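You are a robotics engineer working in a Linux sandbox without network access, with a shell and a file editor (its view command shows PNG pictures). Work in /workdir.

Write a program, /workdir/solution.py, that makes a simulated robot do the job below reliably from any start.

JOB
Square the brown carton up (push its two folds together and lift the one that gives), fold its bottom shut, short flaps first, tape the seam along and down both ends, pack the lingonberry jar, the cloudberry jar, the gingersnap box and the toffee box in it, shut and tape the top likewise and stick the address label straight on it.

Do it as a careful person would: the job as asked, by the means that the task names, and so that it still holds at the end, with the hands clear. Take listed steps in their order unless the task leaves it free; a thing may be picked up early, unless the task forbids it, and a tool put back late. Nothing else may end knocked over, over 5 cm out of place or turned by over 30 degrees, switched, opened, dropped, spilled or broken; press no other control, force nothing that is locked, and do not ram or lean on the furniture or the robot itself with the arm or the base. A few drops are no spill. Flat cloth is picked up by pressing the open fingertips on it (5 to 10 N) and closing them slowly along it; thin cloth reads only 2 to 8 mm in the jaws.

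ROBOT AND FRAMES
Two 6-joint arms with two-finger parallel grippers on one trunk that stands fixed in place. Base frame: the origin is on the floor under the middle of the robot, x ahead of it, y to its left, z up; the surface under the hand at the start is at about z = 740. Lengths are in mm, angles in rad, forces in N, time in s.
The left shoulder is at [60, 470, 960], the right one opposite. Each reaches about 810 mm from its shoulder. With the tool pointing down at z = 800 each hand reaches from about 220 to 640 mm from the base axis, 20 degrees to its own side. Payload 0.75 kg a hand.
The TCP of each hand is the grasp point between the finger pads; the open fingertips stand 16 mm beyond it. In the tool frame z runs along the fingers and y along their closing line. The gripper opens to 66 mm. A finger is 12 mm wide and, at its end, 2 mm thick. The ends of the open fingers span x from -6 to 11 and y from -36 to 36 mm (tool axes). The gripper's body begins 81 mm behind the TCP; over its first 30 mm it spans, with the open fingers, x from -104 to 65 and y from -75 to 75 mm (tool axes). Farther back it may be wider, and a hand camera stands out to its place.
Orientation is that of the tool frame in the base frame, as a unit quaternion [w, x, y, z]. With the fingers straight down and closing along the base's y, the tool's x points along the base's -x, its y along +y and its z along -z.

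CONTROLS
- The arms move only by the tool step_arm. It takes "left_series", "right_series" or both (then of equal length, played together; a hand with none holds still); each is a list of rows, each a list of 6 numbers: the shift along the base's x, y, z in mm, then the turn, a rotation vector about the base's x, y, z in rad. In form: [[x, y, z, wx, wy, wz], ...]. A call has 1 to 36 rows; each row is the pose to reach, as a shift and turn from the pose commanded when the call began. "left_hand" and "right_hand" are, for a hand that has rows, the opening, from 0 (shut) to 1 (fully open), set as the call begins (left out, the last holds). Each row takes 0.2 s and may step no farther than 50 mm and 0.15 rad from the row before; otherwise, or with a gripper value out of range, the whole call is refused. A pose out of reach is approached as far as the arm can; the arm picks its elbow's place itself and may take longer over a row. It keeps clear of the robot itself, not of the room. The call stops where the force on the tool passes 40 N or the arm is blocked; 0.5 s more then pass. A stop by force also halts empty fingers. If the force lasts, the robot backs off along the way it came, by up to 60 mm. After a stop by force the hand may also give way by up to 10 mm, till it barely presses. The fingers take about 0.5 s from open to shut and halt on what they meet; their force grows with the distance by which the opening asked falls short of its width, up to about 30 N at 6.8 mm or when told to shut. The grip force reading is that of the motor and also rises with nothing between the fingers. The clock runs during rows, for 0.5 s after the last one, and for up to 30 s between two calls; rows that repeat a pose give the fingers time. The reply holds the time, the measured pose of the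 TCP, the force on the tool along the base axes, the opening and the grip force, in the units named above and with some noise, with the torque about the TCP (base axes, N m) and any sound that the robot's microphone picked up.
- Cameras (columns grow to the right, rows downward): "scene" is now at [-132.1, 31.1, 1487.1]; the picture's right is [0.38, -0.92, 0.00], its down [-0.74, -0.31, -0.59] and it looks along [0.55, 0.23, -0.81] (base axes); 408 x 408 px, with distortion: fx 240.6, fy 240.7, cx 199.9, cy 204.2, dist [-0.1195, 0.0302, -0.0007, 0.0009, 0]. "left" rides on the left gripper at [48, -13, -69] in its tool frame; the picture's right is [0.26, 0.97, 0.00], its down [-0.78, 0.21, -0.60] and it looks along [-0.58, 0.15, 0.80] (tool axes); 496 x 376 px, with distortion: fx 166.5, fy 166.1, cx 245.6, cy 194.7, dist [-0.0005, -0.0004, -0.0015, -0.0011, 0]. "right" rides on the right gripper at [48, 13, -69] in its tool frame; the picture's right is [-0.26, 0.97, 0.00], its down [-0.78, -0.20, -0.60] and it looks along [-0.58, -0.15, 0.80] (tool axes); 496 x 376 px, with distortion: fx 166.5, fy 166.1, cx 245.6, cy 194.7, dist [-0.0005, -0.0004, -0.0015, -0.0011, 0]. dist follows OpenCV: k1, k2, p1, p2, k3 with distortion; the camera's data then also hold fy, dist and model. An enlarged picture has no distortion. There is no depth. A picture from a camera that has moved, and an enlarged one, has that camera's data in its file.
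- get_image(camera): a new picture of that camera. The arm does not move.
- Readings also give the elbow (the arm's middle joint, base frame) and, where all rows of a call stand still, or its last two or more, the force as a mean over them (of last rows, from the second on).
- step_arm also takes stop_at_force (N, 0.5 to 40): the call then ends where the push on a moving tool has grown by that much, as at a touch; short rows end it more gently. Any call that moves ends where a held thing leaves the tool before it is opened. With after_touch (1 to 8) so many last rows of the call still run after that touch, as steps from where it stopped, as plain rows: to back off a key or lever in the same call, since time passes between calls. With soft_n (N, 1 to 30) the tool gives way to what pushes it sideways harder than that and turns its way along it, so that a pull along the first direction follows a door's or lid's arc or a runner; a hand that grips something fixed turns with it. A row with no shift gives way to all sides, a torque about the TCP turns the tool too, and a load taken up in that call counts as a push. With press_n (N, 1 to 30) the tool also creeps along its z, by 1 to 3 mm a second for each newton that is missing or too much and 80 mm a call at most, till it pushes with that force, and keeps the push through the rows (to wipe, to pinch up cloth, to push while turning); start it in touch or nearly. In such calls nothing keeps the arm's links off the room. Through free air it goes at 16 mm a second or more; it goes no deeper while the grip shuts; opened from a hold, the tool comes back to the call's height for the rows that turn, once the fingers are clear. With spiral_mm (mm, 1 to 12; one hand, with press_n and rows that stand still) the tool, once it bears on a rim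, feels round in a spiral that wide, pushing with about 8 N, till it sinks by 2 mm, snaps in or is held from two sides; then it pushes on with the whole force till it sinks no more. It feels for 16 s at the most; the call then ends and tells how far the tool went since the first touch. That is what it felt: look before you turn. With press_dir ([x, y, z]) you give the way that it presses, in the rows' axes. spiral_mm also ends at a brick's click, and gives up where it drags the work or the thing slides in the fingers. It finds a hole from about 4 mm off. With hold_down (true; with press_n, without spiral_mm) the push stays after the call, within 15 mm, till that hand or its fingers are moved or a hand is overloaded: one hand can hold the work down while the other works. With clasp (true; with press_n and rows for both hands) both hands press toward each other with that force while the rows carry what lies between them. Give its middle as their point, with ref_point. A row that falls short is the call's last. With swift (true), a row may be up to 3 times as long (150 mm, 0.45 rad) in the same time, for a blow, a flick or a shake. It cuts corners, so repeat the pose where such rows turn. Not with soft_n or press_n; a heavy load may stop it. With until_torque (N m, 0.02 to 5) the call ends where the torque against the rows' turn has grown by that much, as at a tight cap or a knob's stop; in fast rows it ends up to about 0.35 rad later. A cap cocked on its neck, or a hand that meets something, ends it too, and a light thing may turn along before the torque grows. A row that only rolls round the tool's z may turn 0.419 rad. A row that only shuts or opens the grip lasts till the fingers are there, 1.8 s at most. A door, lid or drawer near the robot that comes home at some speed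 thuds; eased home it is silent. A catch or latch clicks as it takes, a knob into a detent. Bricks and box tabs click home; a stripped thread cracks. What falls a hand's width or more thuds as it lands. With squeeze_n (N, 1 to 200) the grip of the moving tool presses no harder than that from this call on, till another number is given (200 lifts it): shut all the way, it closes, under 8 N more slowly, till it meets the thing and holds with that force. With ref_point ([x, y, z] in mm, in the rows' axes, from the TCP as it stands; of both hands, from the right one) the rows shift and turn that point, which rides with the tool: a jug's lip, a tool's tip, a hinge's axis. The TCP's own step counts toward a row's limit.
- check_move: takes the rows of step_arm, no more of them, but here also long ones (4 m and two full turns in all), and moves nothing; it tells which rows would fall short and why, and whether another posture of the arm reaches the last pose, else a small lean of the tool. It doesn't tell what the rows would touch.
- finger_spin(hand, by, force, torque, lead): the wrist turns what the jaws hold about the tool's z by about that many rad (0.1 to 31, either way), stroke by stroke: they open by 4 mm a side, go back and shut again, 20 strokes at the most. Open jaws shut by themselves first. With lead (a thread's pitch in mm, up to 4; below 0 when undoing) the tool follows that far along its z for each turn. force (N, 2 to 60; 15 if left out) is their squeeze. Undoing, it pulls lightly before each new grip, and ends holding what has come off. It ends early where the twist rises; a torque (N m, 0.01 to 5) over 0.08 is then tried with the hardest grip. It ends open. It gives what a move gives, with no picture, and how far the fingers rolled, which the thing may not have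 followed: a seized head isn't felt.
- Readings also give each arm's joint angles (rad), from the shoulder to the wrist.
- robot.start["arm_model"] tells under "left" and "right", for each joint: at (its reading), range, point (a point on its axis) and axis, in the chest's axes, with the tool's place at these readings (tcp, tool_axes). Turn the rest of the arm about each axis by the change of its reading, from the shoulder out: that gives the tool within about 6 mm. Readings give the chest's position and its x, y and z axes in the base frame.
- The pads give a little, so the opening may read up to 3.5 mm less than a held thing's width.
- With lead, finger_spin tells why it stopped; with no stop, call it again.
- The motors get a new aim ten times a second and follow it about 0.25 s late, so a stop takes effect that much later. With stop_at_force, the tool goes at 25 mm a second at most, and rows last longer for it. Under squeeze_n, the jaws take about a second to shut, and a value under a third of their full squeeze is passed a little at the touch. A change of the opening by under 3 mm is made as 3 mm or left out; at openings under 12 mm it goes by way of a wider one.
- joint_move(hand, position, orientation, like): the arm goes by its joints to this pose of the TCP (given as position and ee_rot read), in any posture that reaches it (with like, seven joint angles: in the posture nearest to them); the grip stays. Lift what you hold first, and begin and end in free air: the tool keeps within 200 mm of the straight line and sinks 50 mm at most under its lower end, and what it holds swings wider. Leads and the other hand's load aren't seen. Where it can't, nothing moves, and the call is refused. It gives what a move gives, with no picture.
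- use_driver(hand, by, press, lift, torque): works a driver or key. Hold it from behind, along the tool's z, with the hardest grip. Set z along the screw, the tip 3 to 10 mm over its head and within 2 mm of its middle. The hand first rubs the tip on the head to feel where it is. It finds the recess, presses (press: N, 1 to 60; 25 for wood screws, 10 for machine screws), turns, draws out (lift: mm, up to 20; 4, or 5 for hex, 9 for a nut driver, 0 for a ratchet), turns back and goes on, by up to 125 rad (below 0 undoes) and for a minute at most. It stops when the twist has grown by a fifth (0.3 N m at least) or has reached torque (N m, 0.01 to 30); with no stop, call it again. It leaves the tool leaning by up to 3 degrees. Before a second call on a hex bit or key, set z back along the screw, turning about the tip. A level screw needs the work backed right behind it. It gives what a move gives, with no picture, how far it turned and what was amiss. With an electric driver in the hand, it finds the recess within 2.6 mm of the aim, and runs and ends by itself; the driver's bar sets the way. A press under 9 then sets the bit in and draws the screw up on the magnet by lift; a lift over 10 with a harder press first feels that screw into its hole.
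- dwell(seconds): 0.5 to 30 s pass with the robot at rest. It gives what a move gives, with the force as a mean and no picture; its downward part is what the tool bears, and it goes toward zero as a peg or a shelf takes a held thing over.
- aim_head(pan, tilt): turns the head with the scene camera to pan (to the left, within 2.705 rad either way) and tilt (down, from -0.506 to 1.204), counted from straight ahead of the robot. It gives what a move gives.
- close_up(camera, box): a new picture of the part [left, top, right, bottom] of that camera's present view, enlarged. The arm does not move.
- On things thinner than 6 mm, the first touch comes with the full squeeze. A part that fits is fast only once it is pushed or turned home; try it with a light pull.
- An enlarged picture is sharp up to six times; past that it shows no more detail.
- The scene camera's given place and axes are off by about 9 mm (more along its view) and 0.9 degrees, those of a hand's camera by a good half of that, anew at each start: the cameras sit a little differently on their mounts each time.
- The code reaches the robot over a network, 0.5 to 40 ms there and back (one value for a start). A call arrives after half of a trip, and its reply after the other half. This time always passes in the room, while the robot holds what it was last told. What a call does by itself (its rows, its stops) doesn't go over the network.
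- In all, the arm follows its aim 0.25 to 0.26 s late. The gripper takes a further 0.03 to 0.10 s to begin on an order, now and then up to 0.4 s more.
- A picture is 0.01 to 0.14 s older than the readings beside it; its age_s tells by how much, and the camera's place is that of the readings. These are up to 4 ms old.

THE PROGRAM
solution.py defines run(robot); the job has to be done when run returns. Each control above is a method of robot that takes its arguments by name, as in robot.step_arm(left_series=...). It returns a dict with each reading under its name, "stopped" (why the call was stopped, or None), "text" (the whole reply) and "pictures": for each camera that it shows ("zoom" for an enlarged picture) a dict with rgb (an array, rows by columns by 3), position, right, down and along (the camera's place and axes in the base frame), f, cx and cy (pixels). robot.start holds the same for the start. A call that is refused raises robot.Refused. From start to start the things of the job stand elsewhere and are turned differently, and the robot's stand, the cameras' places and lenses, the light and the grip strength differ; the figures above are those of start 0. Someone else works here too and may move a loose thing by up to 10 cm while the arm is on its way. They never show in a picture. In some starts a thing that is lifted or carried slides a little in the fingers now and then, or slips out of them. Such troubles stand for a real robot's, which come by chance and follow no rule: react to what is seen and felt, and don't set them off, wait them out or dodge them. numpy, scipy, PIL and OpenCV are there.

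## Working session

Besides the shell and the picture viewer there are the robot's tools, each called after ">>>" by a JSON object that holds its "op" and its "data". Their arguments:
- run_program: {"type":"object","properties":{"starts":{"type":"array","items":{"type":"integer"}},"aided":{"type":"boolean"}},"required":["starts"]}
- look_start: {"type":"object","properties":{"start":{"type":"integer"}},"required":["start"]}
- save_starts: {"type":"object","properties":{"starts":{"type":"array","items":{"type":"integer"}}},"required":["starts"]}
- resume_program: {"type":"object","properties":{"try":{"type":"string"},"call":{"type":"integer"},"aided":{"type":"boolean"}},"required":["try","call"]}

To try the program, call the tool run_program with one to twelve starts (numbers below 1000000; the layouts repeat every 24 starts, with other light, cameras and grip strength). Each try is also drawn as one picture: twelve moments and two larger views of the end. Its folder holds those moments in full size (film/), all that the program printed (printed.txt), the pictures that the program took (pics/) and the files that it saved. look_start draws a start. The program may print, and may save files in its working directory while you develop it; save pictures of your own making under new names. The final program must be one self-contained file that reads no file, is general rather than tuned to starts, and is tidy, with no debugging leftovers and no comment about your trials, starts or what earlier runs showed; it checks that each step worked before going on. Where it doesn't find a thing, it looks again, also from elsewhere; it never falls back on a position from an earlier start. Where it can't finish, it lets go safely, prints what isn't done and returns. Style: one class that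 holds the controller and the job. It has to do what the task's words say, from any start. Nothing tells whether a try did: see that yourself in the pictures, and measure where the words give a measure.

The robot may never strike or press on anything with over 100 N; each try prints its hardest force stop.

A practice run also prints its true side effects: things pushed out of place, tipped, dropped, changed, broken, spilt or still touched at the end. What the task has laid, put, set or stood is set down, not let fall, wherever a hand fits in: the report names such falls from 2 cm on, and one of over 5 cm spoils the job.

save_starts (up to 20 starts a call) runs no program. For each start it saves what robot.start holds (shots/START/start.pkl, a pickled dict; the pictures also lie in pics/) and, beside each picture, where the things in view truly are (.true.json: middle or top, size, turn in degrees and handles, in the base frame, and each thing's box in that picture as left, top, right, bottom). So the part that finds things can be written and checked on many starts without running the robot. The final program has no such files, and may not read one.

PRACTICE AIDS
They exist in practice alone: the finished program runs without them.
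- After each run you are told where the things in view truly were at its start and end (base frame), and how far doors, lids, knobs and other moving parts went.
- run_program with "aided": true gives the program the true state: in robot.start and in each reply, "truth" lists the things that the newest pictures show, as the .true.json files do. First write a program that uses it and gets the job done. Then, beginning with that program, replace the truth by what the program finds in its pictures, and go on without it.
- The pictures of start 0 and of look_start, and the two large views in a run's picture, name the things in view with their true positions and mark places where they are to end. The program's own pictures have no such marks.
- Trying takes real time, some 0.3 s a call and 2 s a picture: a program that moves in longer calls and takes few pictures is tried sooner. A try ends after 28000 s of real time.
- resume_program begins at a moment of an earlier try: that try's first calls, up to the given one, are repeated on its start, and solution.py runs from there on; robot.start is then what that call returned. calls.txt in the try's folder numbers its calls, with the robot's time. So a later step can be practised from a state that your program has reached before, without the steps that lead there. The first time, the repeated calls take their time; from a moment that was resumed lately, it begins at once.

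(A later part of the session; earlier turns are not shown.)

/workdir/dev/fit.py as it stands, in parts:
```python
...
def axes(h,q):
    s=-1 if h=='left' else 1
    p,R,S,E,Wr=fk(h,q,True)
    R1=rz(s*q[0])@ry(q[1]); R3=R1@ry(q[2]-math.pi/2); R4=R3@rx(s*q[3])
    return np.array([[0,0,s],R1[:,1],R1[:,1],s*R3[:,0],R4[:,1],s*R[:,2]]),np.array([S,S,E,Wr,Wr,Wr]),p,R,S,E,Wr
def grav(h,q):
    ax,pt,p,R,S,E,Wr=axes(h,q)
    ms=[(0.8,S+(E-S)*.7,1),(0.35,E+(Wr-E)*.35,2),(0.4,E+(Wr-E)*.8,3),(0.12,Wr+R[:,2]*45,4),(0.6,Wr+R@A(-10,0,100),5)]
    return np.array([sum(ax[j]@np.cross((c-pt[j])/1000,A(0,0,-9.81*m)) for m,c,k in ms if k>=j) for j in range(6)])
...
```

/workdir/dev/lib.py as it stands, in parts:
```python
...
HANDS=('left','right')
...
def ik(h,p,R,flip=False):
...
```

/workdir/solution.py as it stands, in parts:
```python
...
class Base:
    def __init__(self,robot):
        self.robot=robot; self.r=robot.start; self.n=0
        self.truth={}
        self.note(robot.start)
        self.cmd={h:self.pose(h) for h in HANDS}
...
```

```bash
cd /workdir/dev; python3 -c "
from fit import *
for run in ('007_start8','007_start20'):
  log,truth=pickle.load(open('/workdir/runs/%s/cal.pkl'%run,'rb'))
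  for H in HANDS:
    k=0;prev=None
    for h,pic,r in log:
        if h!=H: continue
        k+=1
        q=np.delete(np.array(r[h+'_joint angles']),2); qc=ik(h,*r['cmd']); qa=ik(h,*r['aim'])
        if qc is None: continue
        if run[-1]=='8' and H=='right' or k<8: print(H[0],k%2,'e',np.round(1000*(qc-q)).astype(int),'dir',None if prev is None else np.sign(qa-prev).astype(int),'g',grav(h,q)[1:3],'aimerr',np.array(r[h+'_position'])-r['aim'][0], np.round(r[h+'_ft_force']))
        prev=qa
"
```

```text
l 1 e [-10   9  -5  34 -18 -32] dir None g [6.11 3.11] aimerr [-1.2  -0.27 -0.04] [-9.  6.  2.]
l 0 e [  -54   -16    42   262    53 -5407] dir [-1  1 -1  1  1 -1] g [6.26 3.04] aimerr [31.21  2.42  8.37] [-9.  6. -2.]
l 1 e [  481   382  -823    26   150 -1863] dir [ 1  1 -1  1  1  1] g [6.32 3.05] aimerr [ 35.83 154.69 -30.92] [-10.   6.  -1.]
l 0 e [ 475  378 -697  278  535 -514] dir [ 1  1 -1 -1  1  1] g [6.32 3.05] aimerr [157.53 239.89 -10.35] [-10.   5.  -0.]
l 1 e [ 1134   116  -141 -1006  -336   977] dir [-1 -1  1  1 -1 -1] g [3.72 2.86] aimerr [ 0.1   4.8  -1.66] [10. -2. -1.]
l 0 e [ 958 -207  101 -745 -238  545] dir [ 1  1 -1 -1 -1  1] g [5.22 2.82] aimerr [155.44 237.81  -9.99] [-9. -2.  2.]
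l 1 e [  831   518  -890 -1383   632  1006] dir [-1 -1  1  1 -1 -1] g [3.92 2.92] aimerr [ -3.83   4.49 -11.34] [ 0.  0. -5.]
r 1 e [  6  18 -26  -7  11  13] dir None g [7.5  3.45] aimerr [ 0.71  0.26 -0.16] [-14. -13.  -4.]
r 0 e [ -9 -31  13  25 -21 -20] dir [ 1 -1  1 -1 -1  1] g [5.77 3.33] aimerr [ 0.24 -0.83 -9.64] [ 8. 12. -1.]
r 1 e [ -3  15 -29   1  16  -4] dir [-1  1 -1  1  1 -1] g [7.74 3.55] aimerr [-0.14 -0.64 -0.28] [-13. -14.  -4.]
r 0 e [ -7 -17  10  16 -16 -11] dir [ 1 -1  1 -1 -1  1] g [4.29 3.04] aimerr [ 0.29 -0.69 -2.73] [ 8.  9. -3.]
r 1 e [ -2  11 -21  -2  12  -5] dir [-1  1 -1  1  1 -1] g [6.66 3.58] aimerr [-0.15  0.14 -0.29] [-12. -10.  -2.]
r 0 e [ 13  -4   6 -25 -17   1] dir [ 1  1 -1 -1  1 -1] g [8.08 3.44] aimerr [-0.39 -3.05  0.73] [-11. -22.  -5.]
r 1 e [  7 -24  41 -24 -53  11] dir [-1  1 -1  1  1 -1] g [8.68 3.44] aimerr [ 0.01 -0.52 -0.23] [-14. -22.  -4.]
r 0 e [-158 -143  195   35 -212 5203] dir [-1 -1  1 -1 -1  1] g [7.85 3.32] aimerr [-46.94  58.34 -15.95] [15. 18.  1.]
r 1 e [-606  -22   -7   42 -156 1893] dir [-1 -1  1  1 -1 -1] g [5.91 3.32] aimerr [1.9  0.72 9.46] [16.  5.  1.]
r 0 e [-514 -605  864  273 -303 1829] dir [ 1 -1  1  1 -1  1] g [7.37 3.31] aimerr [-29.8  247.83  -6.05] [ -5. -17.  -2.]
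r 1 e [-634  -83   64  224  -56 1757] dir [-1  1 -1 -1  1 -1] g [6.04 3.44] aimerr [ 1.99  1.3  -9.93] [14.  8.  1.]
r 0 e [-104 -382  768   42 -417 1703] dir [ 1  1 -1 -1  1  1] g [9.25 3.43] aimerr [-15.54  68.04  12.61] [-6. -9. -1.]
r 1 e [-153  -28   41   -6  -35 1652] dir [-1 -1  1  1 -1  1] g [6.44 3.43] aimerr [-1.37  0.36  1.18] [17.  6.  1.]
r 0 e [ -209   -17    48    55    40 -4733] dir [ 1 -1  1  1 -1 -1] g [4.67 3.01] aimerr [-17.13  66.54   6.45] [12.  5. -1.]
r 1 e [  172   134  -163  -161    74 -2197] dir [ 1  1 -1  1 -1  1] g [5.03 3.01] aimerr [ 0.58 -0.15  0.29] [-8. -7.  2.]
r 0 e [ 155  -88  195  -13 -287 3952] dir [-1 -1  1 -1 -1  1] g [4.9  3.25] aimerr [ 33.44 -51.08   8.43] [11.  6. -1.]
r 1 e [-326 -515  328  184  142 1906] dir [-1 -1  1  1  1 -1] g [2.55 3.35] aimerr [ 0.94 -0.85  5.89] [11.  4.  0.]
r 0 e [  81 -208  370    6  -45 2202] dir [ 1  1 -1 -1  1  1] g [7.61 3.17] aimerr [93.07 29.4   1.56] [-14. -11.  -1.]
r 1 e [ 221 -317  439 -127 -245 2414] dir [ 1 -1 -1 -1  1  1] g [6.97 3.31] aimerr [  1.92   0.85 -13.03] [10. 15.  0.]
r 0 e [    2  -239   374   -17   -22 -4014] dir [-1 -1  1  1 -1 -1] g [7.56 3.43] aimerr [82.22 39.09 -0.2 ] [-17.  -8.  -3.]
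r 1 e [-2381 -1443  1264    13   625 -3387] dir [-1 -1  1  1 -1 -1] g [6.91 3.31] aimerr [222.75 112.7  -10.2 ] [16.  7. -0.]
r 0 e [  276  -435   918   915  -675 -5846] dir [ 1  1 -1  1 -1 -1] g [6.91 3.31] aimerr [205.64 -77.87  33.66] [ 2.  1. -3.]
r 1 e [ 372  259 -297  325  303 1163] dir [ 1  1 -1 -1  1  1] g [5.89 3.15] aimerr [ 2.68 -3.87  1.  ] [ -5. -12.  -2.]
r 0 e [   39  -619  1095   369  -320 -4895] dir [-1  1 -1  1  1 -1] g [9.07 3.33] aimerr [159.09 -35.65  15.13] [14.  5. -0.]
r 1 e [  963  -202   640  -491  -789 -2382] dir [ 1  1 -1  1 -1  1] g [8.69 3.31] aimerr [ 182.27 -132.16    1.4 ] [13. 11. -1.]
r 0 e [  719  -548   996   443   -67 -3435] dir [-1 -1  1  1 -1 -1] g [8.39 3.81] aimerr [ 400.02 -285.87   55.19] [-22.  -1.  -3.]
l 1 e [ -5  13 -18  32  -3 -31] dir None g [6.13 3.12] aimerr [ 0.   -1.17  0.96] [-9.  6.  0.]
l 0 e [  -61   -14    37   276    59 -5402] dir [-1  1 -1  1  1 -1] g [6.25 3.04] aimerr [30.71  1.52  8.87] [-10.   6.  -0.]
l 1 e [  477   375  -811    23   142 -1829] dir [ 1  1 -1  1  1  1] g [6.31 3.05] aimerr [ 34.63 153.69 -31.02] [-10.   6.   0.]
l 0 e [ 463  378 -702  302  539 -512] dir [ 1  1 -1 -1  1  1] g [6.32 3.04] aimerr [155.93 238.09 -10.95] [-10.   5.   0.]
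l 1 e [ 1139   115  -138 -1023  -319  1019] dir [-1 -1  1  1 -1 -1] g [3.76 2.85] aimerr [ 0.6   4.1  -3.36] [10. -3. -2.]
l 0 e [ 955 -203   96 -764 -229  569] dir [ 1  1 -1 -1 -1  1] g [5.21 2.83] aimerr [156.64 235.71  -8.89] [-7. -2.  2.]
l 1 e [  825   529  -905 -1345   660   983] dir [-1 -1  1  1 -1 -1] g [3.89 2.93] aimerr [ -4.63   5.29 -10.74] [-0.  1. -4.]
r 1 e [  5  11 -18  -5   9   7] dir None g [7.48 3.45] aimerr [-0.79 -0.04  0.14] [-14. -11.  -4.]
r 0 e [ -9 -29  10  23 -19 -23] dir [ 1 -1  1 -1 -1  1] g [5.76 3.33] aimerr [-0.36 -0.73 -9.94] [ 8. 12.  0.]
r 1 e [ -3  18 -34   5  21  -9] dir [-1  1 -1  1  1 -1] g [7.73 3.55] aimerr [-0.44 -0.94  0.32] [-12. -14.  -4.]
r 0 e [-11 -16  11  17 -16 -16] dir [ 1 -1  1 -1 -1  1] g [4.29 3.04] aimerr [ 0.19  0.71 -1.43] [ 8. 10. -1.]
r 1 e [ -3  18 -27  -1  14  -2] dir [-1  1 -1  1  1 -1] g [6.67 3.59] aimerr [0.35 1.34 0.11] [-11. -11.  -4.]
r 0 e [ 10  -7  12 -24 -24  -1] dir [ 1  1 -1 -1  1 -1] g [8.08 3.44] aimerr [-0.69 -2.35  1.13] [-12. -20.  -6.]
r 1 e [  8 -17  28 -23 -35   7] dir [-1  1 -1  1  1 -1] g [8.67 3.45] aimerr [1.51 0.18 0.37] [2. 2. 4.]
```

```bash
cd /workdir/dev; stat -c '%y %n' e2.py ../runs/007_start8/solution.py ../runs/007_start8/film.png ../runs/007_start20/solution.py ../runs/007_start20/film.png; python3 -c "
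from fit import *
T=[];E=[]
for run in ('007_start8','007_start20'):
  log,truth=pickle.load(open('/workdir/runs/%s/cal.pkl'%run,'rb'))
  for h,pic,r in log:
        if r is None: continue
        q=np.delete(np.array(r[h+'_joint angles']),2); qc=ik(h,*r['cmd'])
        if qc is None or np.abs(qc-q).max()>.06: continue
        ax,pt,p,*_=axes(h,q)
        T.append([ax[j]@(np.cross((p-pt[j])/1000,r[h+'_ft_force'])+r[h+'_wrist_torque']) for j in range(6)]); E.append(qc-q)
T=np.array(T);E=np.array(E)
for j in range(6): print(j,np.polyfit(E[:,j],T[:,j],1),np.corrcoef(E[:,j],T[:,j])[0,1],T[:,j])
"
```

```text
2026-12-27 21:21:47.492394053 +0000 e2.py
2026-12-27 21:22:09.962246450 +0000 ../runs/007_start8/solution.py
1970-01-01 00:00:00.000000000 +0000 ../runs/007_start8/film.png
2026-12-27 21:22:12.768421297 +0000 ../runs/007_start20/solution.py
1970-01-01 00:00:00.000000000 +0000 ../runs/007_start20/film.png
0 [-9.99  0.06] -0.15439262074095006 [-0.69  0.18  0.95 -0.08  0.99 -0.48  0.35 -0.41 -0.21  0.15  0.54 -0.02  0.36  0.28 -0.13 -0.62]
1 [29.52  1.16] 0.3855459363396033 [ 2.06 -0.09  2.15  0.16  0.68  2.21  3.24  0.27  2.35 -0.09  2.27 -0.25  1.46  2.68 -1.81  0.33]
2 [-87.44   2.2 ] -0.4611050420664061 [ 5.69 -4.32  5.71 -3.52  4.59  5.87  6.15  3.36  5.58 -3.94  5.47 -4.1   4.98  5.86 -1.29  3.26]
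3 [-4.85 -0.03] -0.4732772767917579 [-0.01 -0.33 -0.04 -0.38  0.23 -0.14  0.21  0.06  0.18 -0.31 -0.18 -0.35  0.07  0.14  0.04  0.05]
4 [28.29  1.93] 0.2097267751940084 [ 3.54 -2.85  3.68 -2.54  2.82  4.49  5.46  2.13  3.29 -2.38  3.38 -2.58  2.77  4.23 -0.22  1.7 ]
5 [0.34 0.01] 0.19830514537739777 [-0.02  0.04 -0.01  0.   -0.   -0.01  0.04 -0.04  0.03  0.03 -0.    0.02  0.01  0.01  0.01 -0.01]
```

```bash
cd /workdir/dev; cat > c0_geom.py <<'EOF'
import math

import cv2
import numpy as np
from scipy.optimize import least_squares
from scipy.spatial.transform import Rotation

HANDS = ('left', 'right')
TABLE = 740.0
UP = np.array([0.0, 0.0, 1.0])
DOWN = np.diag([-1.0, 1.0, -1.0])
FLANGE = np.array([[0.0, 0.0, 1.0], [0.0, 1.0, 0.0], [-1.0, 0.0, 0.0]])
JOINT_RANGE = np.array([[-3.054, 3.054], [-1.815, 1.221], [0.035, 3.106],
                        [-3.054, 3.054], [-1.832, 2.199], [-3.054, 3.054]])
TIP = 16.0                                  # fingertips beyond the TCP


class Failed(Exception):
    """A step of the job can't be done."""


def vec(*values):
    return np.array(values, float)


def unit(v):
    return np.asarray(v, float) / np.linalg.norm(v)


def turn(rotvec):
    return cv2.Rodrigues(np.asarray(rotvec, float))[0]


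def turn_of(matrix):
    return Rotation.from_matrix(matrix).as_rotvec()


def rx(degrees):
    c, s = math.cos(math.radians(degrees)), math.sin(math.radians(degrees))
    return np.array([[1, 0, 0], [0, c, -s], [0, s, c]])


def ry(degrees):
    c, s = math.cos(math.radians(degrees)), math.sin(math.radians(degrees))
    return np.array([[c, 0, s], [0, 1, 0], [-s, 0, c]])


def rz(degrees):
    c, s = math.cos(math.radians(degrees)), math.sin(math.radians(degrees))
    return np.array([[c, -s, 0], [s, c, 0], [0, 0, 1]])


def wrap(degrees, period=360.0):
    return (degrees + period / 2) % period - period / 2


def tool(heading, dip=90.0, roll=0.0):
    """Tool axes for fingers that point along a heading, `dip` degrees below level.
    At roll 0 the jaws close sideways and the hand's camera is underneath."""
    return rz(heading) @ ry(dip - 90) @ DOWN @ rz(roll)


def arm_frames(hand, q):
    """Shoulder, elbow, wrist, the six joint axes and the tool's axes."""
    side = -1 if hand == 'left' else 1
    a = np.degrees(q)
    shoulder = vec(60, -470 * side, 960)
    upper = rz(side * a[0]) @ ry(a[1])
    fore = upper @ ry(a[2] - 90)
    rolled = fore @ rx(side * a[3])
    axes = rolled @ ry(a[4]) @ rx(side * a[5]) @ FLANGE
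    elbow = shoulder + upper @ vec(60, 0, 300)
    joints = np.array([side * UP, upper[:, 1], upper[:, 1], side * fore[:, 0], rolled[:, 1], side * axes[:, 2]])
    return shoulder, elbow, elbow + 300 * fore[:, 0], joints, axes


def forward(hand, q):
    _, _, wrist, _, axes = arm_frames(hand, q)
    return wrist + 200 * axes[:, 2], axes


def inverse(hand, position, axes, near=None, margin=0.07):
    """Joint angles for a tool pose, nearest to `near`; None where it is out of reach."""
    side = -1 if hand == 'left' else 1
    w = np.asarray(position) - 200 * axes[:, 2] - vec(60, -470 * side, 960)
    upper, crank, span = math.hypot(60, 300), math.atan2(60, 300), np.linalg.norm(w)
    if not 100 < span < upper + 294:
        return None
    yaw = math.atan2(w[1], w[0])
    q2 = math.atan2(math.hypot(w[0], w[1]), w[2]) - crank - math.acos((upper**2 + span**2 - 9e4) / (2 * upper * span))
    q3 = math.pi + crank - math.acos((upper**2 + 9e4 - span**2) / (600 * upper))
    m = (rz(math.degrees(yaw)) @ ry(math.degrees(q2 + q3) - 90)).T @ axes @ FLANGE.T
    found = []
    for sign in (1, -1) if near is not None else (1,):
        q = vec(side * yaw, q2, q3, side * math.atan2(sign * m[1, 0], -sign * m[2, 0]),
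                sign * math.acos(np.clip(m[0, 0], -1, 1)), side * math.atan2(sign * m[0, 1], sign * m[0, 2]))
        if (q > JOINT_RANGE[:, 0] + margin).all() and (q < JOINT_RANGE[:, 1] - margin).all():
            found.append(q)
    if not found:
        return None
    return found[0] if near is None else min(found, key=lambda q: np.abs(q - near).sum())


def joint_loads(hand, q, mass=None, centre=None):
    """Gravity's torque on each joint (N m): of the arm itself, or of a mass at `centre` (tool axes)."""
    shoulder, elbow, wrist, joints, axes = arm_frames(hand, q)
    pivots = (shoulder, shoulder, elbow, wrist, wrist, wrist)
    if mass is None:
        masses = ((0.8, shoulder + 0.7 * (elbow - shoulder), 1), (0.75, elbow + 0.6 * (wrist - elbow), 2),
                  (0.72, wrist + axes @ vec(-8, 0, 90), 5))
    else:
        masses = ((mass, wrist + axes @ (vec(0, 0, 200) + centre), 5),)
    return np.array([sum(m * 0.00981 * (joints[j][1] * (at - pivots[j])[0] - joints[j][0] * (at - pivots[j])[1])
                         for m, at, link in masses if link >= j) for j in range(6)])


def project(view, points):
    p = np.atleast_2d(points) - view['position']
    depth = np.maximum(p @ view['along'], 1e-3)
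    x, y = p @ view['right'] / depth, p @ view['down'] / depth
    if 'dist' in view:
        k1, k2, p1, p2, k3 = view['dist']
        r2 = np.minimum(x * x + y * y, 4.0)
        gain = 1 + r2 * (k1 + r2 * (k2 + r2 * k3))
        x, y = (x * gain + 2 * p1 * x * y + p2 * (r2 + 2 * x * x),
                y * gain + p1 * (r2 + 2 * y * y) + 2 * p2 * x * y)
    return np.column_stack([view['f'] * x + view['cx'], view.get('fy', view['f']) * y + view['cy']])


def rays(view, pixels):
    pixels = np.atleast_2d(np.asarray(pixels, float))
    n = (pixels - (view['cx'], view['cy'])) / (view['f'], view.get('fy', view['f']))
    if 'dist' in view:
        n = cv2.undistortPoints(n[:, None, :], np.eye(3), np.asarray(view['dist'], float))[:, 0, :]
    d = n[:, :1] * view['right'] + n[:, 1:] * view['down'] + view['along']
    return d / np.linalg.norm(d, axis=1, keepdims=True)


def on_level(view, pixels, z):
    d = rays(view, pixels)
    return view['position'] + d * ((z - view['position'][2]) / d[:, 2])[:, None]


def displaced(view, position, rotation):
    """The same picture, taken from `position` by the camera turned by `rotation`."""
    return {**view, 'position': position, **{k: rotation @ view[k] for k in ('right', 'down', 'along')}}


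def resample(view, origin, across, along, size):
    """The picture as it falls on a plane: pixel (u, v) shows origin + u * across + v * along."""
    u, v = np.meshgrid(np.arange(size[0]), np.arange(size[1]))
    points = origin + u.reshape(-1, 1) * across + v.reshape(-1, 1) * along
    pixels = np.clip(project(view, points), -50, 5000).astype(np.float32).reshape(size[1], size[0], 2)
    return cv2.remap(view['rgb'], pixels, None, cv2.INTER_LINEAR)


EOF
cat > c1_motion.py <<'EOF'
class Motion:
    DEAD_BAND = vec(0.006, 0.016, 0.016, 0.017, 0.015, 0.012)

    def init_motion(self, robot):
        self.robot = robot
        self.reading = robot.start
        self.joint_error = {h: np.zeros(6) for h in HANDS}
        self.mount_error = {c: np.zeros(6) for c in HANDS + ('scene',)}
        self.aim, self.sent, self.slack, self.trim = {}, {}, {}, {}
        self.load = {h: None for h in HANDS}
        for hand in HANDS:
            self.restart(hand)

    # ------------------------------------------------------------------ arms

    def call(self, name, **arguments):
        reply = getattr(self.robot, name)(**arguments)
        if 'left_position' in reply:
            self.reading = reply
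        return reply

    def read_joints(self, hand):
        return np.delete(np.array(self.reading[hand + '_joint angles'], float), 2)

    def joints(self, hand):
        return self.read_joints(hand) + self.joint_error[hand]

    def pose(self, hand):
        return forward(hand, self.joints(hand))

    def aimed(self, hand):
        return forward(hand, self.aim[hand])

    def width(self, hand):
        return self.reading[hand + '_gripper_width']

    def restart(self, hand):
        """Take the arm's present pose as the commanded one."""
        self.aim[hand] = self.joints(hand)
        self.sent[hand] = self.read_joints(hand)
        self.slack[hand] = np.zeros(6)
        self.trim[hand] = np.zeros(6)

    def order(self, hand, q):
        """The joint command that brings the soft, rubbing joints to the true angles q."""
        self.slack[hand] = np.clip(self.slack[hand] + (q - self.aim[hand]) / 0.002, -1, 1)
        self.trim[hand] = self.trim[hand] * np.exp(-np.abs(q - self.aim[hand]) / 0.08)
        self.aim[hand] = q
        return q - self.joint_error[hand] + self.slack[hand] * self.DEAD_BAND + self.trim[hand]

    def send(self, orders, grips=None, **options):
        """Play lists of joint commands; says whether the arms went through without a stop."""
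        hands = list(orders)
        last = {h: self.sent[h] for h in hands}
        rows = []
        for step in zip(*orders.values()):
            step = dict(zip(hands, step))
            parts = max(self.row_count(h, last[h], step[h], 46, 0.135) for h in hands)
            rows += [{h: last[h] + (step[h] - last[h]) * (k + 1) / parts for h in hands} for k in range(parts)]
            last = step
        while rows:
            series = {h: [] for h in hands}
            begin = {h: forward(h, self.sent[h]) for h in hands}
            count = 0
            for row in rows[:36]:
                poses = {h: forward(h, row[h]) for h in hands}
                turns = {h: turn_of(poses[h][1] @ begin[h][1].T) for h in hands}
                if max(np.linalg.norm(t) for t in turns.values()) > 2.8:
                    break
                for h in hands:
                    series[h].append([float(v) for v in (*(poses[h][0] - begin[h][0]), *turns[h])])
                count += 1
            arguments = {h + '_series': series[h] for h in hands}
            arguments.update({h + '_hand': float(np.clip(w / 66.0, 0, 1)) for h, w in (grips or {}).items()})
            if self.call('step_arm', **arguments, **options)['stopped']:
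                for h in hands:
                    self.restart(h)
                return False
            self.sent.update(rows[count - 1])
            rows = rows[count:]
        return True

    @staticmethod
    def row_count(hand, q0, q1, stride, swing):
        (p0, r0), (p1, r1) = forward(hand, q0), forward(hand, q1)
        return max(1, math.ceil(max(np.linalg.norm(p1 - p0) / stride, np.linalg.norm(turn_of(r1 @ r0.T)) / swing)))

    def play(self, tracks, grips=None, rest=0, **options):
        """Play lists of true joint angles, one list a hand; the shorter list waits at its end."""
        length = max(len(t) for t in tracks.values()) + rest
        orders = {h: [self.order(h, t[min(i, len(t) - 1)]) for i in range(length)] for h, t in tracks.items()}
        return self.send(orders, grips, **options)

    def trace(self, paths, stride=20.0, swing=0.09, start=None):
        """Joint tracks along straight lines through poses (position, axes), the hands in step."""
        q = {h: (start or self.aim)[h] for h in paths}
        here = {h: forward(h, q[h]) for h in paths}
        tracks = {h: [] for h in paths}
        for i in range(max(len(p) for p in paths.values())):
            goal = {h: p[min(i, len(p) - 1)] for h, p in paths.items()}
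            shift = {h: goal[h][0] - here[h][0] for h in paths}
            spin = {h: turn_of(goal[h][1] @ here[h][1].T) for h in paths}
            count = max(1, *(math.ceil(max(np.linalg.norm(shift[h]) / stride, np.linalg.norm(spin[h]) / swing) - 1e-6)
                             for h in paths))
            for h in paths:
                for k in range(1, count + 1):
                    found = inverse(h, here[h][0] + shift[h] * k / count, turn(spin[h] * k / count) @ here[h][1], q[h])
                    if found is None or np.abs(found - q[h]).max() > 1.0:
                        raise Failed(f'the {h} hand cannot reach {np.round(goal[h][0])}')
                    q[h] = found
                    tracks[h].append(found)
            here = goal
        return tracks

    def follow(self, paths, stride=20.0, swing=0.09, grips=None, **options):
        return self.play(self.trace(paths, stride, swing), grips, **options)

    def move(self, hand, position, axes=None, grip=None, **options):
        axes = self.aimed(hand)[1] if axes is None else axes
        return self.follow({hand: [(position, axes)]}, grips=None if grip is None else {hand: grip}, **options)

    def shift(self, hand, by, **options):
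        return self.move(hand, self.aimed(hand)[0] + by, **options)

    def grip(self, grips, rows=3, **options):
        return self.send({h: [self.sent[h]] * rows for h in grips}, grips, **options)

    def swing_to(self, goals, grips=None, pace=1.0):
        """Go to poses through free air, by the joints."""
        tracks = {}
        for hand, (position, axes) in goals.items():
            q = inverse(hand, position, axes)
            if q is None:
                raise Failed(f'the {hand} hand cannot reach {np.round(position)}')
            way = [self.aim[hand] + (q - self.aim[hand]) * s for s in np.linspace(0, 1, 9)]
            count = sum(self.row_count(hand, a, b, 4.0 * pace, 0.012 * pace) for a, b in zip(way, way[1:])) // 10 + 2
            tracks[hand] = [way[0] + (q - way[0]) * (1 - (1 - s)**1.3) for s in np.linspace(0, 1, count + 1)[1:]]
        return self.play(tracks, grips)

    def lag(self, hand):
        """How far the TCP is behind its aim."""
        return self.aimed(hand)[0] - self.pose(hand)[0]

    def settle(self, *hands, within=1.0):
        """In free air: take out what is left between aim and reading."""
        for _ in range(3):
            off = [h for h in hands if np.linalg.norm(self.lag(h)) > within
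                   or np.abs(self.aim[h] - self.joints(h)).max() > 0.012 * within]
            if not off:
                return
            orders = {}
            for h in off:
                miss = self.aim[h] - self.joints(h)
                moving = np.abs(miss) > 0.0012
                self.trim[h] = self.trim[h] + np.where(moving, miss, 0)
                self.slack[h] = np.where(moving, np.sign(miss), self.slack[h])
                orders[h] = [self.order(h, self.aim[h])] * 2
            self.send(orders)

    # --------------------------------------------------------------- cameras

    def corrected(self, camera, picture, q=None, joint_error=None, mount=None):
        """A picture with its camera's true place."""
        mount = self.mount_error[camera] if mount is None else mount
        if camera == 'scene':
            axes = np.column_stack([picture['right'], picture['down'], picture['along']])
            return displaced(picture, picture['position'] + axes @ mount[:3], axes @ turn(mount[3:]) @ axes.T)
        q = self.read_joints(camera) if q is None else q
        joint_error = self.joint_error[camera] if joint_error is None else joint_error
        (p0, r0), (p1, r1) = forward(camera, q), forward(camera, q + joint_error)
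        return displaced(picture, p1 + r1 @ (r0.T @ (picture['position'] - p0) + mount[:3]), r1 @ turn(mount[3:]) @ r0.T)

    def picture(self, camera):
        return self.call('get_image', camera=camera)['pictures'][camera]

    def enlarged(self, camera, box):
        return self.call('close_up', camera=camera, box=[int(round(v)) for v in box])['pictures']['zoom']

EOF
cat > dev.py <<'EOF'
import pickle, time, json, os
np.set_printoptions(precision=1, suppress=True, linewidth=170)
class Dev:
    n=0
    def call(self,name,**k):
        self.n+=1
        r=super().call(name,**k)
        if not hasattr(self,'truth'): self.truth={}
        self.take_truth(r)
        if r.get('stopped'): print('STOP',self.n,r['stopped'])
        for l in r['text'].split('\n'):
            if not l.startswith(('time_s','left_','right_','chest','head pan','left joints','right joints','picture','truth')) and 'times; it has' not in l and l.strip() and name!='check_move': print('  >>',self.n,l[:200])
        return r
    def take_truth(self,r):
        if r.get('truth'):
            self.fresh=set()
            for t in r['truth']:
                k=t['name'].replace('brown carton ','').replace('brown ',''); self.truth[k]=t; self.fresh.add(k)
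    def show(self,*hs,tag=''):
        for h in hs:
            p,R=self.pose(h)
            print(self.n,tag,h[0],'p',p,'lag',self.lag(h),'rot',np.degrees(turn_of(self.aimed(h)[1]@R.T)),'F',np.round(self.reading[h+'_ft_force']),'w',self.width(h),self.reading[h+'_gripper_force'])
    def cs(self,tag=''):
        ab=lambda k:''.join(w[:2] if i==0 else w[0].upper() for i,w in enumerate(k.split()))
        c=self.truth.get('carton') if 'carton' in self.fresh else None
        print(self.n,tag,'%.0fs'%self.reading['time_s'],c and (c['centre'],c['yaw'],c['tilt']),' '.join('%s=%d'%(ab(k),t['now']) for k,t in sorted(self.truth.items()) if 'now' in t and k in self.fresh))
    def dump(self,name):
        pickle.dump({k:v for k,v in self.__dict__.items() if k not in('robot','reading')},open(name+'.pkl','wb')); print('saved',name,'at call',self.n)
EOF
cat > mk.py <<'EOF'
#!/usr/bin/env python3
"""mk.py exp.py [state.pkl]: builds ../solution.py for an experiment"""
import sys,glob,base64,zlib,re,py_compile
src=''.join(open(f).read() for f in sorted(glob.glob('/workdir/dev/c[0-9]*.py')))
classes=[c for c in re.findall(r'^class (\w+):',src,re.M)]
src+='\n'+open('/workdir/dev/dev.py').read()
src+='\nclass B(Dev,%s):\n    def __init__(self,robot):\n        self.truth={}; self.fresh=set(); self.init_motion(robot)\n        if STATE: self.__dict__.update(pickle.loads(zlib.decompress(base64.b64decode(STATE))))\n        self.take_truth(robot.start)\n'%','.join(classes[::-1])
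src+='import base64,zlib\nSTATE=%r\n'%(base64.b64encode(zlib.compress(open(sys.argv[2],'rb').read())) if len(sys.argv)>2 else None)
src+=open(sys.argv[1]).read()
open('/workdir/solution.py','w').write(src); py_compile.compile('/workdir/solution.py',doraise=True)
EOF
chmod +x mk.py
cat > e3.py <<'EOF'
def run(robot):
    b=B(robot); log=[]
    try: print('read ok',len(open('/workdir/dev/dev.py').read()))
    except Exception as e: print('no read',e)
    Motion.DEAD_BAND=np.zeros(6)
    b.swing_to({'left':(vec(300,450,1080),DOWN),'right':(vec(300,-450,1080),DOWN)})
    rng=np.random.default_rng(2)
    for k in range(45):
        g={}
        for h,sg in (('right',-1),('left',1)):
            while True:
                p=vec(rng.uniform(280,520),sg*rng.uniform(130,450),rng.uniform(900,1000))
                R=tool(-sg*rng.uniform(0,100),rng.uniform(10,95),rng.uniform(-100,100))
                q=inverse(h,p,R,margin=.15)
                if q is not None and q[4]>0.3 and abs(q[3])<1.7 and (p-200*R[:,2])[0]>230: break
            g[h]=(p,R)
        q0=dict(b.aim); t=b.reading['time_s']
        b.swing_to(g)
        e0={h:b.sent[h]-b.read_joints(h) for h in HANDS}
        b.send({h:[b.sent[h]]*2 for h in HANDS})
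        for h in HANDS: log.append((h,q0[h],b.aim[h],e0[h],b.sent[h]-b.read_joints(h),b.reading[h+'_ft_force'],b.reading[h+'_wrist_torque']))
    pickle.dump(log,open('fr.pkl','wb'))
EOF
./mk.py e3.py
```

```text
(no output)
```

>>> {"op": "run_program", "data": {"starts": [8,9]}}

```text
start 8: the program ran to its end; ended at 308 s after 108 calls; force stops 0; side effects: none; picture: runs/008_start8/film.png
truly, at the start (base frame, mm): brown carton middle [442.0, -133.0, 742.0], turned -89.0 degrees; lingonberry jar middle [321.0, 153.0, 781.0], turned 87.0 degrees; brown carton inside top [398.0, -134.0, 813.0], turned -89.0 degrees; cloudberry jar middle [327.0, 263.0, 781.0], turned 87.0 degrees; gingersnap box middle [408.0, 148.0, 768.0], turned 87.0 degrees; toffee box middle [414.0, 258.0, 765.0], turned 87.0 degrees; address label middle [518.0, 76.0, 815.0], turned -84.0 degrees; preserve board middle [366.0, 206.0, 744.0], turned 87.0 degrees; label feeder middle [544.0, 79.0, 777.0], turned -84.0 degrees; brown carton left bottom flap middle [360.0, -105.0, 748.0], turned to 0.0 degrees (shut 90.0, open 0.0); brown carton front bottom flap middle [356.0, -135.0, 742.0], turned to 0.0 degrees (shut 90.0, open 0.0); brown carton back bottom flap middle [359.0, -275.0, 751.0], turned to 0.0 degrees (shut 90.0, open 0.0); brown carton left wall middle [442.0, -103.0, 748.0], turned to 2.0 degrees (shut 90.0, open 0.0); brown carton back wall middle [445.0, -273.0, 751.0], turned to 178.0 degrees (shut 90.0, open 0.0); brown carton left top flap middle [524.0, -102.0, 748.0], turned to 0.0 degrees (shut 90.0, open 0.0); brown carton front top flap middle [529.0, -132.0, 742.0], turned to 0.0 degrees (shut 90.0, open 0.0)
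truly, at the end (base frame, mm): brown carton middle [442.0, -133.0, 742.0], turned -89.0 degrees; lingonberry jar middle [321.0, 153.0, 781.0], turned 87.0 degrees; brown carton inside top [398.0, -134.0, 813.0], turned -89.0 degrees; cloudberry jar middle [327.0, 263.0, 781.0], turned 87.0 degrees; gingersnap box middle [408.0, 148.0, 768.0], turned 87.0 degrees; toffee box middle [414.0, 258.0, 765.0], turned 87.0 degrees; address label middle [518.0, 76.0, 815.0], turned -84.0 degrees; label feeder middle [544.0, 79.0, 777.0], turned -84.0 degrees; brown carton left wall middle [442.0, -103.0, 748.0], turned to 2.0 degrees (shut 90.0, open 0.0); brown carton left top flap middle [524.0, -102.0, 748.0], turned to 0.0 degrees (shut 90.0, open 0.0); brown carton front top flap middle [529.0, -132.0, 742.0], turned to 0.0 degrees (shut 90.0, open 0.0); preserve board middle [366.0, 206.0, 744.0], turned 87.0 degrees; brown carton left bottom flap middle [360.0, -105.0, 748.0], turned to 0.0 degrees (shut 90.0, open 0.0); brown carton front bottom flap middle [356.0, -135.0, 742.0], turned to 0.0 degrees (shut 90.0, open 0.0); brown carton back wall middle [445.0, -273.0, 751.0], turned to 178.0 degrees (shut 90.0, open 0.0); brown carton back top flap middle [531.0, -272.0, 751.0], turned to 0.0 degrees (shut 90.0, open 0.0)
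truly, parts that move: brown carton left bottom flap turns from 90 (shut) to 0 (open) degrees: 0 at the start, 0 to 0 on the way, 0 at the end; brown carton front bottom flap turns from 90 (shut) to 0 (open) degrees: 0 at the start, 0 to 0 on the way, 0 at the end; brown carton back bottom flap turns from 90 (shut) to 0 (open) degrees: 0 at the start, 0 to 0 on the way, 0 at the end; brown carton left wall turns from 90 (shut) to 0 (open) degrees: 2 at the start, 2 to 2 on the way, 2 at the end; brown carton back wall turns from 90 (shut) to 0 (open) degrees: 178 at the start, 178 to 178 on the way, 178 at the end; brown carton left top flap turns from 90 (shut) to 0 (open) degrees: 0 at the start, 0 to 0 on the way, 0 at the end; brown carton front top flap turns from 90 (shut) to 0 (open) degrees: 0 at the start, 0 to 0 on the way, 0 at the end; brown carton back top flap turns from 90 (shut) to 0 (open) degrees: 0 at the start, 0 to 0 on the way, 0 at the end
read ok 1694

start 9: the program ran to its end; ended at 310 s after 108 calls; force stops 0; side effects: none; picture: runs/008_start9/film.png
truly, at the start (base frame, mm): brown carton middle [360.0, -170.0, 742.0], turned -90.0 degrees; lingonberry jar middle [289.0, 81.0, 781.0], turned 88.0 degrees; brown carton inside top [315.0, -170.0, 813.0], turned -90.0 degrees; cloudberry jar middle [293.0, 191.0, 781.0], turned 88.0 degrees; gingersnap box middle [376.0, 78.0, 768.0], turned 88.0 degrees; toffee box middle [380.0, 188.0, 765.0], turned 88.0 degrees; address label middle [484.0, 130.0, 815.0], turned -90.0 degrees; brown carton left wall middle [360.0, -140.0, 748.0], turned to 2.0 degrees (shut 90.0, open 0.0); brown carton left top flap middle [442.0, -140.0, 748.0], turned to 0.0 degrees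 (shut 90.0, open 0.0); brown carton front top flap middle [446.0, -170.0, 742.0], turned to 0.0 degrees (shut 90.0, open 0.0); brown carton left bottom flap middle [278.0, -140.0, 748.0], turned to 0.0 degrees (shut 90.0, open 0.0); brown carton front bottom flap middle [274.0, -170.0, 742.0], turned to 0.0 degrees (shut 90.0, open 0.0); brown carton back wall middle [360.0, -310.0, 751.0], turned to 178.0 degrees (shut 90.0, open 0.0); brown carton back top flap middle [446.0, -310.0, 751.0], turned to 0.0 degrees (shut 90.0, open 0.0); brown carton back bottom flap middle [274.0, -310.0, 751.0], turned to 0.0 degrees (shut 90.0, open 0.0); preserve board middle [333.0, 135.0, 744.0], turned 88.0 degrees
truly, at the end (base frame, mm): brown carton middle [360.0, -170.0, 742.0], turned -90.0 degrees; lingonberry jar middle [289.0, 81.0, 781.0], turned 88.0 degrees; brown carton inside top [315.0, -170.0, 813.0], turned -90.0 degrees; cloudberry jar middle [293.0, 191.0, 781.0], turned 88.0 degrees; gingersnap box middle [376.0, 78.0, 768.0], turned 88.0 degrees; toffee box middle [380.0, 188.0, 765.0], turned 88.0 degrees; address label middle [484.0, 130.0, 815.0], turned -90.0 degrees; label feeder middle [510.0, 130.0, 777.0], turned -90.0 degrees; brown carton left top flap middle [442.0, -140.0, 748.0], turned to 0.0 degrees (shut 90.0, open 0.0); brown carton back top flap middle [446.0, -310.0, 751.0], turned to 0.0 degrees (shut 90.0, open 0.0); brown carton left wall middle [360.0, -140.0, 748.0], turned to 2.0 degrees (shut 90.0, open 0.0); preserve board middle [333.0, 135.0, 744.0], turned 88.0 degrees; parcel leaflet middle [710.0, -170.0, 873.0], turned -90.0 degrees; brown carton back wall middle [360.0, -310.0, 751.0], turned to 178.0 degrees (shut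 90.0, open 0.0); brown carton left bottom flap middle [278.0, -140.0, 748.0], turned to 0.0 degrees (shut 90.0, open 0.0); brown carton front bottom flap middle [274.0, -170.0, 742.0], turned to 0.0 degrees (shut 90.0, open 0.0)
truly, parts that move: brown carton left wall turns from 90 (shut) to 0 (open) degrees: 2 at the start, 2 to 2 on the way, 2 at the end; brown carton left top flap turns from 90 (shut) to 0 (open) degrees: 0 at the start, 0 to 0 on the way, 0 at the end; brown carton front top flap turns from 90 (shut) to 0 (open) degrees: 0 at the start, 0 to 0 on the way, 0 at the end; brown carton left bottom flap turns from 90 (shut) to 0 (open) degrees: 0 at the start, 0 to 0 on the way, 0 at the end; brown carton front bottom flap turns from 90 (shut) to 0 (open) degrees: 0 at the start, 0 to 0 on the way, 0 at the end; brown carton back wall turns from 90 (shut) to 0 (open) degrees: 178 at the start, 178 to 178 on the way, 178 at the end; brown carton back top flap turns from 90 (shut) to 0 (open) degrees: 0 at the start, 0 to 0 on the way, 0 at the end; brown carton back bottom flap turns from 90 (shut) to 0 (open) degrees: 0 at the start, 0 to 0 on the way, 0 at the end
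read ok 1694
```

```bash
cd /workdir/dev; cat > fr.py <<'EOF'
from c0_geom import *
import pickle,glob
np.set_printoptions(precision=1, suppress=True, linewidth=170)
for f in sorted(glob.glob('../runs/008*/fr.pkl')):
  log=pickle.load(open(f,'rb'))
  for H in HANDS:
    L=[l for l in log if l[0]==H]; print(f,H,'creep',1000*np.abs([l[3]-l[4] for l in L]).mean(0))
    for j in range(6):
        M=[l for l in L if abs(l[2][j]-l[1][j])>.08]
        s=np.array([np.sign(l[2][j]-l[1][j]) for l in M]); g=np.array([joint_loads(H,l[2])[j] for l in M]); e=np.array([1000*l[4][j] for l in M])
        X=np.column_stack([s*0+1,s,g,s*abs(g)]); c=np.linalg.lstsq(X,e,rcond=None)[0]
        print('  ',j,c,'res %.1f'%np.std(X@c-e),'+ %.0f - %.0f'%(e[s>0].mean(),e[s<0].mean()),'g %.1f..%.1f'%(g.min(),g.max()))
EOF
python3 fr.py
```

```text
../runs/008_start8/fr.pkl left creep [0.6 0.5 1.1 1.4 0.5 1.4]
   0 [4.5 0.6 0.  0. ] res 6.2 + 5 - 4 g 0.0..0.0
   1 [13.3 13.1 -3.6  0.4] res 9.6 + 8 - -17 g 1.9..8.3
   2 [37.7 12.3 -7.6 -2. ] res 16.0 + 19 - 7 g 1.8..3.6
   3 [ 4.6 14.8 37.9  9.4] res 22.7 + 12 - -10 g -0.5..0.2
   4 [-20.5  -0.1  23.9  44.7] res 23.5 + -14 - -25 g -0.5..0.4
   5 [ -9.4   5.2 409.9 -70.3] res 23.5 + -4 - -12 g -0.1..0.0
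../runs/008_start8/fr.pkl right creep [0.4 0.6 1.  0.9 0.4 0.5]
   0 [7.6 3.3 0.  0. ] res 6.6 + 11 - 4 g 0.0..0.0
   1 [36.8 18.  -8.9  0.4] res 12.4 + 6 - -16 g 2.3..8.6
   2 [-2.8 30.4  3.1 -7.4] res 24.6 + 15 - 2 g 1.9..3.6
   3 [ -7.2  -3.1  39.7 117.4] res 20.2 + 9 - -15 g -0.4..0.2
   4 [-21.2   2.7  -7.3  -7.1] res 23.1 + -19 - -23 g -0.5..0.3
   5 [   0.8    6.9   16.7 -557.8] res 23.7 + -3 - 2 g -0.1..0.1
../runs/008_start9/fr.pkl left creep [0.7 0.9 1.4 1.1 0.9 1.2]
   0 [ 9.9 -1.   0.   0. ] res 6.1 + 9 - 11 g 0.0..0.0
   1 [15.6 14.2 -3.3  0.5] res 9.3 + 13 - -15 g 1.9..8.3
   2 [ 39.5  21.7 -10.4  -4.4] res 14.8 + 14 - -2 g 1.8..3.6
   3 [-3.8 12.8 -0.9 13.6] res 23.6 + 13 - -18 g -0.5..0.2
   4 [-21.2  -2.7  19.4  43.8] res 23.0 + -17 - -24 g -0.5..0.4
   5 [ -4.2   8.  630.4 -41.1] res 22.3 + 6 - -10 g -0.1..0.0
../runs/008_start9/fr.pkl right creep [0.5 0.2 0.8 0.8 0.4 0.5]
   0 [3.5 3.  0.  0. ] res 8.1 + 7 - 1 g 0.0..0.0
   1 [ 48.7  23.6 -11.4  -1. ] res 17.6 + 2 - -14 g 2.3..8.6
   2 [-16.7  42.2   9.6 -11.4] res 31.6 + 20 - 13 g 1.9..3.6
   3 [ -7.1  -2.3  22.7 100. ] res 21.9 + 9 - -14 g -0.4..0.2
   4 [-24.3   1.9 -17.6  -3.6] res 26.2 + -21 - -26 g -0.5..0.3
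   5 [  -2.3    9.6  -66.4 -724. ] res 25.8 + -6 - -1 g -0.1..0.1
```

```bash
cd /workdir/dev; cat > fr.py <<'EOF'
from c0_geom import *
import pickle,glob
np.set_printoptions(precision=1, suppress=True, linewidth=170)
log=pickle.load(open('../runs/008_start8/fr.pkl','rb'))
for H in HANDS:
  L=[l for l in log if l[0]==H]
  for l in L[:22]:
    p0,R0=forward(H,l[2]); p1,R1=forward(H,l[2]-l[4])
    print(H[0],p0-p1,np.degrees(turn_of(R0@R1.T)),np.round(1000*l[4]),np.sign(l[2]-l[1]).astype(int))
EOF
python3 fr.py; awk '{print $2}' ../runs/008_start8/calls.txt | head -24 | tr '\n' ' '
```

```text
l [ 0.3  0.7 -8.4] [ 0.4  0.5 -0.4] [ -5.  19.   5.  22.  -8. -31.] [ 1  1  1  1 -1  1]
l [ 2.  -0.1 -5.1] [ 0.4 -2.   0.1] [ 10.  -3.  23. -30. -42.  22.] [-1  1 -1 -1  1 -1]
l [-1.5 -0.2 -3.8] [ 1.3 -1.9  0.4] [ 12. -25.  31. -11. -48.   4.] [-1 -1  1  1  1 -1]
l [ 1.2 -1.1 -3.9] [ 0.4  0.5 -0.1] [ 3. 13. -7. -7.  3.  5.] [ 1  1 -1 -1 -1  1]
l [-1.7 -0.3 -2.7] [ 1.3 -0.7 -0.5] [  7. -10.  12. -11. -20. -12.] [-1 -1  1  1  1 -1]
l [ 0.9 -0.5 -4.5] [ 0.8  0.4 -0.1] [  5.  15.  -7. -10.   4.   5.] [ 1  1 -1 -1  1  1]
l [-0.4 -1.   8.2] [-0.8 -0.4 -0.1] [ -1. -18.  -1.  27.  -3. -24.] [ 1 -1  1 -1 -1  1]
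l [ 1.8  0.3 -4.2] [ 0.5 -0.9 -0.4] [ -0.  10.  -7. -10.  -5. -17.] [-1  1 -1  1  1 -1]
l [-0.4 -1.6 -4.3] [ 1.2 -1.1 -0.1] [ 15.  -5.  22. -26. -27.  16.] [ 1  1 -1 -1  1  1]
l [ 0.4 -1.2  5.9] [-0.  -1.5  0.2] [  9. -18.   7. -17. -11.  19.] [ 1 -1  1 -1 -1  1]
l [-3.3  1.4  1.9] [ 0.3 -0.5  0.2] [  4. -17.  15.  -8.  -5.  10.] [-1 -1  1  1  1  1]
l [ 0.5 -1.8 -2.3] [-1.1 -2.2  0.6] [  4. -13.  42.  37. -65. -43.] [ 1  1 -1  1 -1 -1]
l [-1.7  0.4 -2.9] [-0.1 -0.  -0.1] [  2.  -2.  13.  -5. -12.   8.] [ 1 -1  1 -1 -1  1]
l [ 2.   0.6 -2.1] [ 0.  -0.2 -0.8] [ -5.  14. -14.  -4.  14. -11.] [-1  1 -1  1  1 -1]
l [-1.2  0.4  1.8] [-0.6 -2.1  1.2] [ -9. -13.  32.  45. -10. -53.] [-1 -1  1  1  1  1]
l [ 0.9 -2.8  8.9] [-1.5 -0.6 -0.6] [ -3. -15.  -6.  16.  -8. -20.] [ 1 -1 -1 -1 -1 -1]
l [ 0.4  2.1 -4.7] [ 1.1 -2.1  1.2] [  3.  -6.  34.  66. -54. -75.] [-1 -1  1  1 -1 -1]
l [ 1.3 -1.5 -5. ] [ 1.3 -0.7  0. ] [ 14.  16.  -4. -34.  -5.  29.] [ 1  1 -1 -1  1  1]
l [-0.2  1.1 -1.2] [ 0.2 -2.2  1.3] [ 16. -12.  31.  -3. -68.  13.] [-1 -1  1  1 -1 -1]
l [ 1.2  0.9 -4.7] [0.2 0.4 0.1] [ 0. 13. -1.  1. -6. -5.] [-1  1 -1  1  1  1]
l [-0.7 -0.8 -4.5] [ 0.6  0.5 -0.1] [ 4. 11. -3. -3.  5.  2.] [ 1  1 -1 -1  1  1]
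l [0.8 1.3 4.4] [ 0.6 -1.7  0.4] [  4. -20.  11.  -6. -25.  -2.] [-1 -1  1  1 -1 -1]
r [-1.   1.9 -8.8] [-0.3  0.8  0.3] [  1.  18.   7.   7. -14.  -1.] [ 1  1  1 -1 -1  1]
r [ 3.4  2.1 -3.8] [-0.9 -0.4  0.1] [ 11.  16.  -7. -17. -11.  16.] [-1  1 -1  1  1 -1]
r [-1.1  1.1 -6.8] [ 1.2 -0.5 -1.1] [ -6.  23.  26.  31.  -6. -48.] [-1  1  1  1  1  1]
r [2.6 2.9 8.4] [-0.1 -2.1  0.3] [ 14. -17.  -7. -18. -10.  12.] [ 1 -1 -1 -1 -1 -1]
r [ 1.6  4.4 -2.6] [ 0.3  0.3 -0.1] [ -0.  16. -13.   8.  -3.  -1.] [ 1  1 -1 -1 -1  1]
r [ 0.5  0.2 -1.3] [ 0.3 -0.3  0.4] [ -5.   4.   5.  23.  -6. -33.] [-1 -1  1  1 -1 -1]
r [ 3.1  1.1 -2.7] [-0.2  0.5 -0.2] [ -0.  19. -19.  -0.   9.   4.] [-1  1 -1 -1  1  1]
r [ 0.2  4.2 10.7] [ 0.7 -2.1 -0.2] [ 16. -14.  -2. -67.  13.  69.] [ 1 -1  1 -1 -1 -1]
r [ 1.6  0.1 -2.3] [-0.5  0.5 -0.1] [  3.  13. -12.  -7.   8.   6.] [-1  1 -1  1  1 -1]
r [1.1 3.6 0.4] [ 0.6 -2.2 -0. ] [  9. -18.  34. -12. -56.   2.] [ 1  1 -1  1 -1 -1]
r [ 0.9 -0.4 15. ] [ 0.8 -3.6 -0.2] [  7. -46.  34. -23. -50.  14.] [-1 -1  1 -1 -1 -1]
r [-0.7  1.4  1.5] [-0.2 -1.4 -0.1] [ 15. -15.   9. -16. -21.  16.] [-1 -1  1  1  1  1]
r [-1.2  2.3 -1.6] [ 0.2 -2.   0.3] [ 11. -66. 131. -19. -96.  -3.] [ 1  1 -1 -1  1 -1]
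r [0.  1.3 0.1] [ 0.7 -2.6 -0.8] [ 10. -25.  33.  20. -59. -16.] [-1 -1  1  1 -1 -1]
r [ 2.3 -0.1 -2.1] [-1.  -0.7 -0.8] [ 11.   0.   8. -28. -29.  28.] [-1  1 -1 -1  1  1]
r [-0.1  3.2  1.6] [ 0.5 -1.9  0. ] [ 21.  -8.  11. -38. -24.  44.] [ 1 -1  1 -1 -1  1]
r [ 0.2 -0.1 -0.7] [-0.3 -0.8 -0.1] [  5.  -5.   5.   0. -15.  -8.] [-1 -1  1  1  1 -1]
r [ 3.3  3.7 -3.5] [-0.1 -1.8 -0. ] [ 17.   9.   9. -35. -45.  37.] [ 1  1 -1 -1 -1 -1]
r [ 0.8  2.4 -3.6] [-0.1  0.5  0.1] [ 2. 15. -7.  3.  1.  0.] [ 1  1 -1  1  1  1]
r [ 0.5  0.4 -6.9] [ 1.  -1.4 -0.4] [ -5.  -7.  36.  17. -55. -17.] [-1  1  1  1 -1 -1]
r [-2.2  1.3 -1.6] [-0.2 -0.5  0. ] [ 14.  -8.  12.  -8. -16.  12.] [ 1 -1  1  1 -1  1]
r [-1.5  1.3 -8.3] [-0.5  0.4  0.2] [ 10.  20.  11.   5. -24. -15.] [-1  1  1  1  1 -1]
2.9 5.7 6.6 11.3 12.2 18.9 22.4 23.3 29.7 33.2 34.1 36.4 37.3 40.2 41.1 44.5 45.4 50.3 51.2 55.5 56.4 62.0 62.9 64.4 
```

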